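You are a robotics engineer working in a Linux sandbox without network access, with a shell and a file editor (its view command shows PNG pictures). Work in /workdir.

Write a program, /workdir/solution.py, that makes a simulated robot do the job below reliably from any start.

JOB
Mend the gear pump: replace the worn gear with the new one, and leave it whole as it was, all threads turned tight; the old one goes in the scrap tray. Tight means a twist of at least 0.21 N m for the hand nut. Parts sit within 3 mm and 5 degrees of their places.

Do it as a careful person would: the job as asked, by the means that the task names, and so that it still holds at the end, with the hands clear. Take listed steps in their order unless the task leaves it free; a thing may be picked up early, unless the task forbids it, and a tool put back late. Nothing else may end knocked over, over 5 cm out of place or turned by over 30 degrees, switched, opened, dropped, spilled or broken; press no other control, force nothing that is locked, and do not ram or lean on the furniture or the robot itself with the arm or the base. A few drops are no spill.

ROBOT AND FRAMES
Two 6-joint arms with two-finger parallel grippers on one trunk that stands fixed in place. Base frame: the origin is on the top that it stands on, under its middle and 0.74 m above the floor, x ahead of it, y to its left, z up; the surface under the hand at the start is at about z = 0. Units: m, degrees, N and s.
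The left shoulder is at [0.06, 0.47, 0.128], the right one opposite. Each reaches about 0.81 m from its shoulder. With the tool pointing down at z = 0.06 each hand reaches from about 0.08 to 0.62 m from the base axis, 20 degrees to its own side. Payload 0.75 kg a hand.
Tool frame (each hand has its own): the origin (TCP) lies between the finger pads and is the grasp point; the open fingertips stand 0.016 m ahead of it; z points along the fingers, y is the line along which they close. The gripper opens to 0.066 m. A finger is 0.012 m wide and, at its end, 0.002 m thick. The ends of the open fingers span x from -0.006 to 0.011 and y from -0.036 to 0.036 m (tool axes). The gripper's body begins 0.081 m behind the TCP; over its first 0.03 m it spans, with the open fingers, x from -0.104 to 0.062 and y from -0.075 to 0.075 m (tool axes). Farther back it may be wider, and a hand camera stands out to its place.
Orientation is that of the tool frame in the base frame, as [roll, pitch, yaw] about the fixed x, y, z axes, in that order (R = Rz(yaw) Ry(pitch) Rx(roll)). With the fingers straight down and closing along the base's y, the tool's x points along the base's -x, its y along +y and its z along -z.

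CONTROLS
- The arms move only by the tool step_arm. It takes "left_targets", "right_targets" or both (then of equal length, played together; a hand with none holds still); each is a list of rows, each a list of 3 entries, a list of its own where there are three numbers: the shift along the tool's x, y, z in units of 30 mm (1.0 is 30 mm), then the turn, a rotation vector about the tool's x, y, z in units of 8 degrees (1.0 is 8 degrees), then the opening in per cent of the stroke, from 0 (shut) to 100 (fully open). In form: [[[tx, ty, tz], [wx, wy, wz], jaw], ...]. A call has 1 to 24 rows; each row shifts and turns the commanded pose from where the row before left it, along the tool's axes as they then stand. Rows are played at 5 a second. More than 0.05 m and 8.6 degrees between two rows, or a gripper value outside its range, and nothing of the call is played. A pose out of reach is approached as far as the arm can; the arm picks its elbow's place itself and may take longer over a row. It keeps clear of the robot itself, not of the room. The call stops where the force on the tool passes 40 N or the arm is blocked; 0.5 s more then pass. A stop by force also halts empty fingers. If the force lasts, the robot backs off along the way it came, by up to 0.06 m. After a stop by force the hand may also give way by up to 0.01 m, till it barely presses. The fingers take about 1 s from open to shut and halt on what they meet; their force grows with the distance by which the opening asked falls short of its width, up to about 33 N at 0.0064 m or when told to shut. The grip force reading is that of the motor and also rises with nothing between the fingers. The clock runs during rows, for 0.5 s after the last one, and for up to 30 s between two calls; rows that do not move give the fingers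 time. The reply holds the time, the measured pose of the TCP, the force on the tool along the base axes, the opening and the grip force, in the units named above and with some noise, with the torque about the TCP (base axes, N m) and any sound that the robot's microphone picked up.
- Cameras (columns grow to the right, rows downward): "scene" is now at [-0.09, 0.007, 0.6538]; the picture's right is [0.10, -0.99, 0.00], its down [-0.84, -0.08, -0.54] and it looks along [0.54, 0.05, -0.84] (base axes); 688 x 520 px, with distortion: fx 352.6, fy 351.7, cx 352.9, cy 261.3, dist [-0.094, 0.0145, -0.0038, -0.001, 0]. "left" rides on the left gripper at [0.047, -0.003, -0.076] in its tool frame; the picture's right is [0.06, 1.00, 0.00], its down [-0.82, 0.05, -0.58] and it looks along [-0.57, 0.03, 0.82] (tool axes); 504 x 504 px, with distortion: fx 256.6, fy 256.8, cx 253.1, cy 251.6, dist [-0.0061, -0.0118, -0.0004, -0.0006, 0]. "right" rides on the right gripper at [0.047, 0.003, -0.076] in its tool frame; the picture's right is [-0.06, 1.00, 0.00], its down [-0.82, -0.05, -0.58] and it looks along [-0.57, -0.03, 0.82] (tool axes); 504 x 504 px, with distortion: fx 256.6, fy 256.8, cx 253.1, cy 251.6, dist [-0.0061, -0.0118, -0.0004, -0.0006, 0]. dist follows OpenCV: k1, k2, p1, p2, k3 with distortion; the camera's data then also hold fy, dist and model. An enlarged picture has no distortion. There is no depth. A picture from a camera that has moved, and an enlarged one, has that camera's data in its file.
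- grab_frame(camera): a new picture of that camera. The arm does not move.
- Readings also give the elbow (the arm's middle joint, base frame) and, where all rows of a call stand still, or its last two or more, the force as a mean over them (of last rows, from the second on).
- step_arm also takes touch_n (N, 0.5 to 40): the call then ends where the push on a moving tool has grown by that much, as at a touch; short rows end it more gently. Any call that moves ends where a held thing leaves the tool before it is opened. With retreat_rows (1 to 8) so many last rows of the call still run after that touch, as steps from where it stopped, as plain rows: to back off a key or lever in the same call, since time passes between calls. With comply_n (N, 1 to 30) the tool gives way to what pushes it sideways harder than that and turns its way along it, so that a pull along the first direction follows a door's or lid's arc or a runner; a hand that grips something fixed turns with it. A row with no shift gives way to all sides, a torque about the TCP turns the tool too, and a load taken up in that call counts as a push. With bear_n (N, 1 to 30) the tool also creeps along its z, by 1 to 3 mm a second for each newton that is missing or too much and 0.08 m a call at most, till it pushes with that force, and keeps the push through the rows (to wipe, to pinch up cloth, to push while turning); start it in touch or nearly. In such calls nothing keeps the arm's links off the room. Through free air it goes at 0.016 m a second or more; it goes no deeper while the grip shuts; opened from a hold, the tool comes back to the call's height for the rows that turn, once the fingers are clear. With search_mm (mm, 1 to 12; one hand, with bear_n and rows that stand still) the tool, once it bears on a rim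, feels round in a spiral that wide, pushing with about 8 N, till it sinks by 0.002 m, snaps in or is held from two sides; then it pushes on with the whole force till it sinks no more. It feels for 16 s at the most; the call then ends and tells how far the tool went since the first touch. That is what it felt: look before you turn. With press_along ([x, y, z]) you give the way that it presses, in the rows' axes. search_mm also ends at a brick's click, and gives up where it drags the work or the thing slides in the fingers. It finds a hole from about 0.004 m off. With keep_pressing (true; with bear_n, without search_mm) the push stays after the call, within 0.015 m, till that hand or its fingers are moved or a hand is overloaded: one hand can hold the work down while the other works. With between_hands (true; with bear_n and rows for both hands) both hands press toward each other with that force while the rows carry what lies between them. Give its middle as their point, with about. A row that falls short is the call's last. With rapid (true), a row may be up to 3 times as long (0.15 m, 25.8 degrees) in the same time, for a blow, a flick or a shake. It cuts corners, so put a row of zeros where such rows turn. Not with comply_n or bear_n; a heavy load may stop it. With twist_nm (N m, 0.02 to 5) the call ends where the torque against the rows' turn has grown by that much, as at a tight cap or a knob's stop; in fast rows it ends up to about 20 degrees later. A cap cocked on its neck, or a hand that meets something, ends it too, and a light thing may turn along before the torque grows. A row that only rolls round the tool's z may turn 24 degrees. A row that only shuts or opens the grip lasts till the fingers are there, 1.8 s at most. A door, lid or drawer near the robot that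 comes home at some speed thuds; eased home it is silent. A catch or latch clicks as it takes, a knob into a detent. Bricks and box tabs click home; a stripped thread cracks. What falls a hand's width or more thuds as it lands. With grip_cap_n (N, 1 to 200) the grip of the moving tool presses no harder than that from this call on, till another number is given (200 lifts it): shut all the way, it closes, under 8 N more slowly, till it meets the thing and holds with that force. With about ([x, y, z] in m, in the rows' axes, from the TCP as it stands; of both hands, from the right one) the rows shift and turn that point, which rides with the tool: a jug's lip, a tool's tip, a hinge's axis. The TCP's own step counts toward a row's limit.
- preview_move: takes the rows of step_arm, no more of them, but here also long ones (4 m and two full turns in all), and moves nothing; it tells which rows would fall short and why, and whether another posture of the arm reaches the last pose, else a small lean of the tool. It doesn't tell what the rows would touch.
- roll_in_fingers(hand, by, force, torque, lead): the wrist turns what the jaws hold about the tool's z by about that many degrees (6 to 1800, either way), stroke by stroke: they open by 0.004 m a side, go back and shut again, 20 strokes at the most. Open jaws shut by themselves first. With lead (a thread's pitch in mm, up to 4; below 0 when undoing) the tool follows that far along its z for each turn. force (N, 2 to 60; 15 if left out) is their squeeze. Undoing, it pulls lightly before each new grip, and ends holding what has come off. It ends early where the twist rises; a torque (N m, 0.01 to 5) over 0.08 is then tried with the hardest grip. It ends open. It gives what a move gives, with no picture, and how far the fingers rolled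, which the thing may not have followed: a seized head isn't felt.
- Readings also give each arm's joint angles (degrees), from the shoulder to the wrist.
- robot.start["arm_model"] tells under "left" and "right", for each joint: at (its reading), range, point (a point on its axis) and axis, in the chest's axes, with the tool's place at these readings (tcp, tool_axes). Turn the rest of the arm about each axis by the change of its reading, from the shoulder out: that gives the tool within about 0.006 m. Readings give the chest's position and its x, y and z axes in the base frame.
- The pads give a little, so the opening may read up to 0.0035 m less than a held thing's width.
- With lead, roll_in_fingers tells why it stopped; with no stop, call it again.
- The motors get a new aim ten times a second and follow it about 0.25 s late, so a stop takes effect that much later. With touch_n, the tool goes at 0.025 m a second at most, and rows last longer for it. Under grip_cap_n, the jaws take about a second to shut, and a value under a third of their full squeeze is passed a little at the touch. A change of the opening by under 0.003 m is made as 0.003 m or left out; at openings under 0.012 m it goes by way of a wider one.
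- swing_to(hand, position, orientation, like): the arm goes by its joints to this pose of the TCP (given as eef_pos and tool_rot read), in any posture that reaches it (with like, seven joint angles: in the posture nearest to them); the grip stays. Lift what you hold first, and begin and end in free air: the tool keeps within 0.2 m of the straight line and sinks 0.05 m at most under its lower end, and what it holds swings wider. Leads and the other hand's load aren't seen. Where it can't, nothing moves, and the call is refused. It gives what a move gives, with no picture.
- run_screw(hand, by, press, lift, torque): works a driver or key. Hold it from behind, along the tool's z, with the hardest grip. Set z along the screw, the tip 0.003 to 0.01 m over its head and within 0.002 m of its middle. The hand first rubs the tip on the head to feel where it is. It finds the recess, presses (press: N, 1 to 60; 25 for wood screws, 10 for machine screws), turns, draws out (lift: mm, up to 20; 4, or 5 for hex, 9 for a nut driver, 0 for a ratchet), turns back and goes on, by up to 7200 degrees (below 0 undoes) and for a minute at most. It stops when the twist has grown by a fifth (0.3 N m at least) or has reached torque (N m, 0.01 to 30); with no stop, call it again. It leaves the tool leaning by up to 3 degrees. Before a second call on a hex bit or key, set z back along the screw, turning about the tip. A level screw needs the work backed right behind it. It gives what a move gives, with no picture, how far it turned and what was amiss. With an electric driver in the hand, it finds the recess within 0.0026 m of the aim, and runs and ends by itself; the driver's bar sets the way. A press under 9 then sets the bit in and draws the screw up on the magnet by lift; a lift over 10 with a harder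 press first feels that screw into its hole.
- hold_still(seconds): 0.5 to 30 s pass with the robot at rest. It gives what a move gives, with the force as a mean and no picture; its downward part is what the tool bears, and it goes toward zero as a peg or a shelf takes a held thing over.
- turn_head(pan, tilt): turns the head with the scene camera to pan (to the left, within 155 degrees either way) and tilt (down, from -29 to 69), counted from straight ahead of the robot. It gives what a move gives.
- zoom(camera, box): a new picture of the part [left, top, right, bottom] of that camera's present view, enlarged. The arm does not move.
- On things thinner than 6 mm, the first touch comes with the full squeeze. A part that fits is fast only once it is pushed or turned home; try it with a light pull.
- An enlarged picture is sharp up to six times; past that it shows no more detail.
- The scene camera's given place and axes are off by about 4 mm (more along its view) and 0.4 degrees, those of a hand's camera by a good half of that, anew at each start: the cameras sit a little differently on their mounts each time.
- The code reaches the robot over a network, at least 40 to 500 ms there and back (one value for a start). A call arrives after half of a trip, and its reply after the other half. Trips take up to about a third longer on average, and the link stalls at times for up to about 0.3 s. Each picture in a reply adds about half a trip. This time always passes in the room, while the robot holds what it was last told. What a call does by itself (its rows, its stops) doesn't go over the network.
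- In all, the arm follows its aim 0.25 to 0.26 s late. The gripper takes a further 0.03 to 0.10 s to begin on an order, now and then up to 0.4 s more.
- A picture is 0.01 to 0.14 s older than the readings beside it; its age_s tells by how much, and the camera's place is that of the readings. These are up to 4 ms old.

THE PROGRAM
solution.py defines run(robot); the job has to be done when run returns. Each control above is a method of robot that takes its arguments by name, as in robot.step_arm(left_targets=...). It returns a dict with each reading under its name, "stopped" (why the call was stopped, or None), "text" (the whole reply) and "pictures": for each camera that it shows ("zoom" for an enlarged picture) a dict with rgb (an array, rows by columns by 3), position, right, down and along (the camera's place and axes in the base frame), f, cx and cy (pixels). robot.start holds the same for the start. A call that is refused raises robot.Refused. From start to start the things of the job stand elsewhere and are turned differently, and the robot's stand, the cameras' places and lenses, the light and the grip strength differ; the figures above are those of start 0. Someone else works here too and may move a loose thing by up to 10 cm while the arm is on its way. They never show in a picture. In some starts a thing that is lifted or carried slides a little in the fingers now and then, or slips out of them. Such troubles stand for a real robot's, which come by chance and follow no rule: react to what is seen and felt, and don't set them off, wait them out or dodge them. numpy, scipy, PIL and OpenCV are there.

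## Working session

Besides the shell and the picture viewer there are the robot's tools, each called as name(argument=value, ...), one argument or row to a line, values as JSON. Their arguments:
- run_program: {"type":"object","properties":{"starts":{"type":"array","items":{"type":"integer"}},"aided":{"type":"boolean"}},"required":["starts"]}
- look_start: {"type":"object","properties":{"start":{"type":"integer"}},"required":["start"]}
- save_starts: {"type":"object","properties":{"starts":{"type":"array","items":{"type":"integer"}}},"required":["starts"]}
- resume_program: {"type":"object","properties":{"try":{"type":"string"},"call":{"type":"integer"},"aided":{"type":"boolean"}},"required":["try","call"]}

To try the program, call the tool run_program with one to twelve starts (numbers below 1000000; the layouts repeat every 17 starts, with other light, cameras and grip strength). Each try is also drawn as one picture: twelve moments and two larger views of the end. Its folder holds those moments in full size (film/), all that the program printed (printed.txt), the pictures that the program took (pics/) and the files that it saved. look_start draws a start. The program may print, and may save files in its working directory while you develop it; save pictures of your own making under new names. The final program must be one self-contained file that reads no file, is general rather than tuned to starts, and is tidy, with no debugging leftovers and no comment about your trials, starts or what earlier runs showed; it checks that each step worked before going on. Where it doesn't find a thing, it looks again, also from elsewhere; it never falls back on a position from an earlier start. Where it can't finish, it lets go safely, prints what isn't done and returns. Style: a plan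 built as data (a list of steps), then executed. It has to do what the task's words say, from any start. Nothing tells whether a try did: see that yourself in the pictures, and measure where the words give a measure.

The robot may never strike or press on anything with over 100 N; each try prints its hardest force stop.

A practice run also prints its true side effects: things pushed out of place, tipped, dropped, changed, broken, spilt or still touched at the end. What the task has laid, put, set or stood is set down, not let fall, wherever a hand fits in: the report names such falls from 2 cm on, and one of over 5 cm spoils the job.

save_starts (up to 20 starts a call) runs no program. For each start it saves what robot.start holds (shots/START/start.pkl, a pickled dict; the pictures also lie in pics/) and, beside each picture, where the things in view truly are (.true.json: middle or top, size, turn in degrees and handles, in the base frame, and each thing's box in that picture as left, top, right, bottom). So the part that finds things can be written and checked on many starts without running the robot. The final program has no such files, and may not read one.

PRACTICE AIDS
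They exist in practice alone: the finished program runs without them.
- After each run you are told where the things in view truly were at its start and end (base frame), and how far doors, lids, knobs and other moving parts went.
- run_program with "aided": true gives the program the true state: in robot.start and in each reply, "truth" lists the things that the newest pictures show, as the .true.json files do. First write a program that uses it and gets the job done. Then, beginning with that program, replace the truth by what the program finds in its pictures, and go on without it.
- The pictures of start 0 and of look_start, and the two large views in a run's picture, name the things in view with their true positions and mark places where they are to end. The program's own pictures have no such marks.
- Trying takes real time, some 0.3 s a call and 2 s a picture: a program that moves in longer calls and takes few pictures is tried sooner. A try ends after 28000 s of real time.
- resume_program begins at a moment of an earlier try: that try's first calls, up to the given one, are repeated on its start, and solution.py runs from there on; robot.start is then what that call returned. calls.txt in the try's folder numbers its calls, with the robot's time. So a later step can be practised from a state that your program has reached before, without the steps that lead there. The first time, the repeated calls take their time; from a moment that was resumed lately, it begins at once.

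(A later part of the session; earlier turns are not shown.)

run_program(
  starts=[118,111,100,104],
  aided=true,
)

```text
start 118: the program ran to its end; ended at 472 s after 247 calls; force stops 0; side effects: none; picture: runs/042_start118/film.png
truly, at the start (base frame, m): new gear middle [0.113, 0.351, 0.025], turned -113.0 degrees; wear plate middle [0.26, 0.272, 0.052], turned -90.0 degrees; bearing plate middle [0.26, 0.272, 0.061], turned -90.0 degrees; pump cover middle [0.26, 0.272, 0.077], turned -90.0 degrees; hand nut middle [0.26, 0.318, 0.084], turned -90.0 degrees; hand nut middle [0.26, 0.226, 0.084], turned -90.0 degrees; scrap tray top [0.303, 0.109, 0.004], turned 173.0 degrees; stirrer gland middle [0.262, -0.669, 0.077], turned -90.0 degrees; stem thermometer middle [0.2, -0.669, 0.049], turned -90.0 degrees; leaflet middle [0.539, -0.308, 0.133], turned -90.0 degrees; leaflet middle [0.552, 0.323, 0.133], turned -71.0 degrees; scrap tray middle [0.303, 0.109, 0.018], turned 173.0 degrees
truly, at the end (base frame, m): new gear middle [0.113, 0.351, 0.025], turned -113.0 degrees; wear plate middle [0.26, 0.272, 0.052], turned -90.0 degrees; bearing plate middle [0.26, 0.272, 0.061], turned -90.0 degrees; pump cover middle [0.142, 0.251, 0.011], turned -90.0 degrees; hand nut middle [0.359, 0.203, 0.009], turned -169.0 degrees; worn gear middle [0.26, 0.257, 0.04], turned -72.0 degrees; scrap tray top [0.303, 0.109, 0.004], turned 173.0 degrees; scrap tray middle [0.303, 0.109, 0.018], turned 173.0 degrees; stirrer gland middle [0.262, -0.669, 0.077], turned -90.0 degrees; centring ring middle [0.226, -0.052, 0.007], turned -90.0 degrees; stem thermometer middle [0.2, -0.669, 0.049], turned -90.0 degrees; centring ring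 middle [0.298, -0.052, 0.007], turned -90.0 degrees; leaflet middle [0.539, -0.308, 0.133], turned -90.0 degrees; centring ring middle [0.37, -0.052, 0.007], turned -90.0 degrees; hose nozzle middle [0.24, -0.122, 0.024], turned -90.0 degrees; leaflet middle [0.552, 0.323, 0.133], turned -71.0 degrees
 overturned? [([141.0, 208.0, 11.0], -90.0, 0)] c134
 retaken [([34.0, 181.0, 11.0], -89.0, 0)]
 no room to overturn
retake: stopped in row 13 (left hand): the held thing left the tool; the commanded pose is now the measured one
 retaken [([379.0, 285.0, 11.0], -90.0, 0)]
 overturned? [([381.0, 327.0, 11.0], -89.0, 0)] c217
 retaken [([142.0, 251.0, 11.0], -90.0, 0)]
ckpts 1@12 2@55 3@93 4@116 real 552

start 111: the program ran to its end; ended at 498 s after 230 calls; force stops 0; side effects: none; picture: runs/042_start111/film.png
truly, at the start (base frame, m): new gear middle [0.303, 0.414, 0.025], turned 166.0 degrees; wear plate middle [0.26, 0.272, 0.052], turned -90.0 degrees; bearing plate middle [0.26, 0.272, 0.061], turned -90.0 degrees; pump cover middle [0.26, 0.272, 0.077], turned -90.0 degrees; hand nut middle [0.26, 0.318, 0.084], turned -90.0 degrees; hand nut middle [0.26, 0.226, 0.084], turned -90.0 degrees; scrap tray top [0.214, 0.071, 0.004], turned -124.0 degrees; stirrer gland middle [0.262, -0.669, 0.077], turned -90.0 degrees; stem thermometer middle [0.2, -0.669, 0.049], turned -90.0 degrees; leaflet middle [0.524, 0.283, 0.133], turned -89.0 degrees; leaflet middle [0.539, -0.308, 0.133], turned -90.0 degrees
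truly, at the end (base frame, m): wear plate middle [0.26, 0.272, 0.052], turned -90.0 degrees; bearing plate middle [0.26, 0.272, 0.061], turned -90.0 degrees; pump cover middle [0.143, 0.274, 0.011], turned -90.0 degrees; hand nut middle [0.175, 0.178, 0.009], turned -167.0 degrees; hand nut middle [0.272, 0.163, 0.009], turned -148.0 degrees; worn gear middle [0.26, 0.257, 0.04], turned -72.0 degrees; scrap tray top [0.214, 0.071, 0.004], turned -124.0 degrees; scrap tray middle [0.214, 0.071, 0.018], turned -124.0 degrees; stirrer gland middle [0.262, -0.669, 0.077], turned -90.0 degrees; stem thermometer middle [0.2, -0.669, 0.049], turned -90.0 degrees; centring ring middle [0.226, -0.052, 0.007], turned -90.0 degrees; centring ring middle [0.298, -0.052, 0.007], turned -90.0 degrees; leaflet middle [0.539, -0.308, 0.133], turned -90.0 degrees; leaflet middle [0.524, 0.283, 0.133], turned -89.0 degrees; centring ring middle [0.37, -0.052, 0.007], turned -90.0 degrees; hose nozzle middle [0.24, -0.122, 0.024], turned -90.0 degrees
 overturned? [([144.0, 318.0, 11.0], -91.0, 0)] c129
 retaken [([88.0, 193.0, 11.0], -90.0, 0)]
 overturned? [([85.0, 147.0, 11.0], -90.0, 0)] c167
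 retaken [([349.0, 162.0, 11.0], -90.0, 0)]
 overturned? [([350.0, 203.0, 11.0], -90.0, 0)] c210
 retaken [([143.0, 274.0, 11.0], -90.0, 0)]
ckpts 1@12 2@49 3@88 4@112 real 564

start 100: the program ran to its end; ended at 432 s after 221 calls; force stops 0; side effects: none; picture: runs/042_start100/film.png
truly, at the start (base frame, m): new gear middle [0.221, 0.405, 0.025], turned 63.0 degrees; wear plate middle [0.26, 0.272, 0.052], turned -90.0 degrees; bearing plate middle [0.26, 0.272, 0.061], turned -90.0 degrees; pump cover middle [0.26, 0.272, 0.077], turned -90.0 degrees; hand nut middle [0.26, 0.318, 0.084], turned -90.0 degrees; hand nut middle [0.26, 0.226, 0.084], turned -90.0 degrees; scrap tray top [0.329, 0.097, 0.004], turned -96.0 degrees; stirrer gland middle [0.262, -0.669, 0.077], turned -90.0 degrees; stem thermometer middle [0.2, -0.669, 0.049], turned -90.0 degrees; leaflet middle [0.539, -0.308, 0.133], turned -90.0 degrees; leaflet middle [0.519, 0.186, 0.133], turned -87.0 degrees
truly, at the end (base frame, m): new gear middle [0.221, 0.405, 0.025], turned 63.0 degrees; wear plate middle [0.26, 0.272, 0.052], turned -90.0 degrees; bearing plate middle [0.26, 0.272, 0.061], turned -90.0 degrees; pump cover middle [0.149, 0.191, 0.011], turned -90.0 degrees; hand nut middle [0.355, 0.207, 0.009], turned -167.0 degrees; hand nut middle [0.218, 0.056, 0.009], turned -152.0 degrees; scrap tray top [0.329, 0.097, 0.004], turned -96.0 degrees; scrap tray middle [0.329, 0.097, 0.018], turned -96.0 degrees; centring ring middle [0.226, -0.052, 0.007], turned -90.0 degrees; centring ring middle [0.298, -0.052, 0.007], turned -90.0 degrees; stirrer gland middle [0.262, -0.669, 0.077], turned -90.0 degrees; hose nozzle middle [0.24, -0.122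, 0.024], turned -90.0 degrees; stem thermometer middle [0.2, -0.669, 0.049], turned -90.0 degrees; centring ring middle [0.37, -0.052, 0.007], turned -90.0 degrees; vent plug middle [0.315, -0.118, 0.024], turned -90.0 degrees; leaflet middle [0.519, 0.186, 0.133], turned -87.0 degrees
 overturned? [([143.0, 224.0, 11.0], -90.0, 0)] c125
 retaken [([59.0, 178.0, 11.0], -60.0, 0)]
 overturned? [([82.0, 137.0, 11.0], -60.0, 0)] c161
 retaken [([51.0, 261.0, 11.0], -120.0, 0)]
 overturned? [([72.0, 298.0, 11.0], -120.0, 0)] c200
 retaken [([149.0, 191.0, 11.0], -90.0, 0)]
ckpts 1@12 2@49 3@87 4@109 real 507

start 104: the program ran to its end; ended at 416 s after 228 calls; force stops 0; side effects: none; picture: runs/042_start104/film.png
truly, at the start (base frame, m): new gear middle [0.375, 0.333, 0.025], turned 86.0 degrees; wear plate middle [0.26, 0.222, 0.052], turned -90.0 degrees; bearing plate middle [0.26, 0.222, 0.061], turned -90.0 degrees; pump cover middle [0.26, 0.222, 0.077], turned -90.0 degrees; hand nut middle [0.26, 0.268, 0.084], turned -90.0 degrees; hand nut middle [0.26, 0.176, 0.084], turned -90.0 degrees; scrap tray top [0.232, 0.017, 0.004], turned -76.0 degrees; leaflet middle [0.539, -0.358, 0.133], turned -90.0 degrees; stirrer gland middle [0.262, -0.719, 0.077], turned -90.0 degrees; stem thermometer middle [0.2, -0.719, 0.049], turned -90.0 degrees; leaflet middle [0.566, 0.221, 0.133], turned -97.0 degrees; vent plug middle [0.315, -0.168, 0.024], turned -90.0 degrees; hose nozzle middle [0.24, -0.172, 0.024], turned -90.0 degrees; vacuum sensor middle [0.39, -0.172, 0.026], turned -90.0 degrees
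truly, at the end (base frame, m): new gear middle [0.375, 0.333, 0.025], turned 86.0 degrees; wear plate middle [0.26, 0.222, 0.052], turned -90.0 degrees; bearing plate middle [0.26, 0.222, 0.061], turned -90.0 degrees; pump cover middle [0.364, 0.129, 0.011], turned -119.0 degrees; hand nut middle [0.212, 0.333, 0.009], turned -152.0 degrees; hand nut middle [0.162, 0.121, 0.009], turned -130.0 degrees; scrap tray top [0.232, 0.017, 0.004], turned -76.0 degrees; scrap tray middle [0.232, 0.017, 0.018], turned -76.0 degrees; leaflet middle [0.566, 0.221, 0.133], turned -97.0 degrees; centring ring middle [0.37, -0.102, 0.007], turned -90.0 degrees; centring ring middle [0.298, -0.102, 0.007], turned -90.0 degrees; centring ring middle [0.226, -0.102, 0.007], turned -90.0 degrees; vent plug middle [0.315, -0.168, 0.024], turned -90.0 degrees; vacuum sensor middle [0.39, -0.172, 0.026], turned -90.0 degrees; hose nozzle middle [0.24, -0.172, 0.024], turned -90.0 degrees; stirrer gland middle [0.262, -0.719, 0.077], turned -90.0 degrees
 overturned? [([144.0, 199.0, 11.0], -89.0, 0)] c130
 retaken [([363.0, 129.0, 11.0], -120.0, 0)]
 overturned? [([340.0, 91.0, 11.0], -120.0, 0)] c169
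 retaken [([139.0, 238.0, 11.0], -90.0, 0)]
 overturned? [([139.0, 193.0, 11.0], -89.0, 0)] c208
 retaken [([364.0, 129.0, 11.0], -119.0, 0)]
ckpts 1@12 2@51 3@92 4@113 real 517
```

```bash
cd /workdir && ls && ls src work | head -150 && wc -l src/*.py && cat mk
```

```text
__pycache__
mk
pics
runs
shots
solution.py
src
start0
work
src:
10_geom.py
20_solids.py
25_parts.py
30_view.py
40_arm.py
50_eye.py
55_things.py
60_bench.py
70_fitter.py
90_plan.py

work:
a.png
b.png
ba.py
brief.sh
dev.py
dev_head.py
dims.py
e1.py
e100.py
e101.py
e102.py
e2.py
e3.py
e4.py
e5.py
e6.py
e7.py
e70.py
e71.py
e72.py
e73.py
e8.py
e9.py
e90.py
e91.py
e92.py
fake.py
fits.py
he.pkl
ident.py
j1.py
j10.py
j11.py
j12.py
j13.py
j2.py
j3.py
j4.py
j5.py
j6.py
j7.py
j8.py
j9.py
leaf.png
lg.sh
lib.py
log.sh
m0.png
m1.png
m2.png
mont.py
parts.png
py
regress.py
show.py
sol_032.py
sol_034.py
sol_039.py
src_019
src_025
src_028
src_034
src_039
src_old
state.py
sub.py
t1.py
t10.py
t11.py
t12.py
t2.py
t20.py
t21.py
t22.py
t23.py
t24.py
t25.py
t26.py
t27.py
t28.py
t29.py
t3.py
t30.py
t31.py
t32.py
t33.py
t34.py
t4.py
t40.py
t41.py
t42.py
t43.py
t44.py
t45.py
t5.py
t50.py
t51.py
t52.py
t53.py
t54.py
t55.py
t56.py
t57.py
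t58.py
t59.py
t6.py
t60.py
t61.py
t62.py
t63.py
t64.py
t65.py
t66.py
t67.py
t7.py
t70.py
t71.py
t72.py
t73.py
t74.py
t8.py
t9.py
tight.sh
x1.py
x2.py
x3.py
x4.py
x5.py
   81 src/10_geom.py
  164 src/20_solids.py
   67 src/25_parts.py
  264 src/30_view.py
  247 src/40_arm.py
   74 src/50_eye.py
  199 src/55_things.py
  496 src/60_bench.py
  332 src/70_fitter.py
   50 src/90_plan.py
 1974 total
#!/bin/bash
# mk [job] : build solution.py (with a job: wrapped for development)
cd /workdir
if [ -z "$1" ]; then cat src/*.py > solution.py; else cat src/*.py work/dev.py work/$1.py > solution.py; fi
python3 -m py_compile solution.py && wc -l solution.py
```

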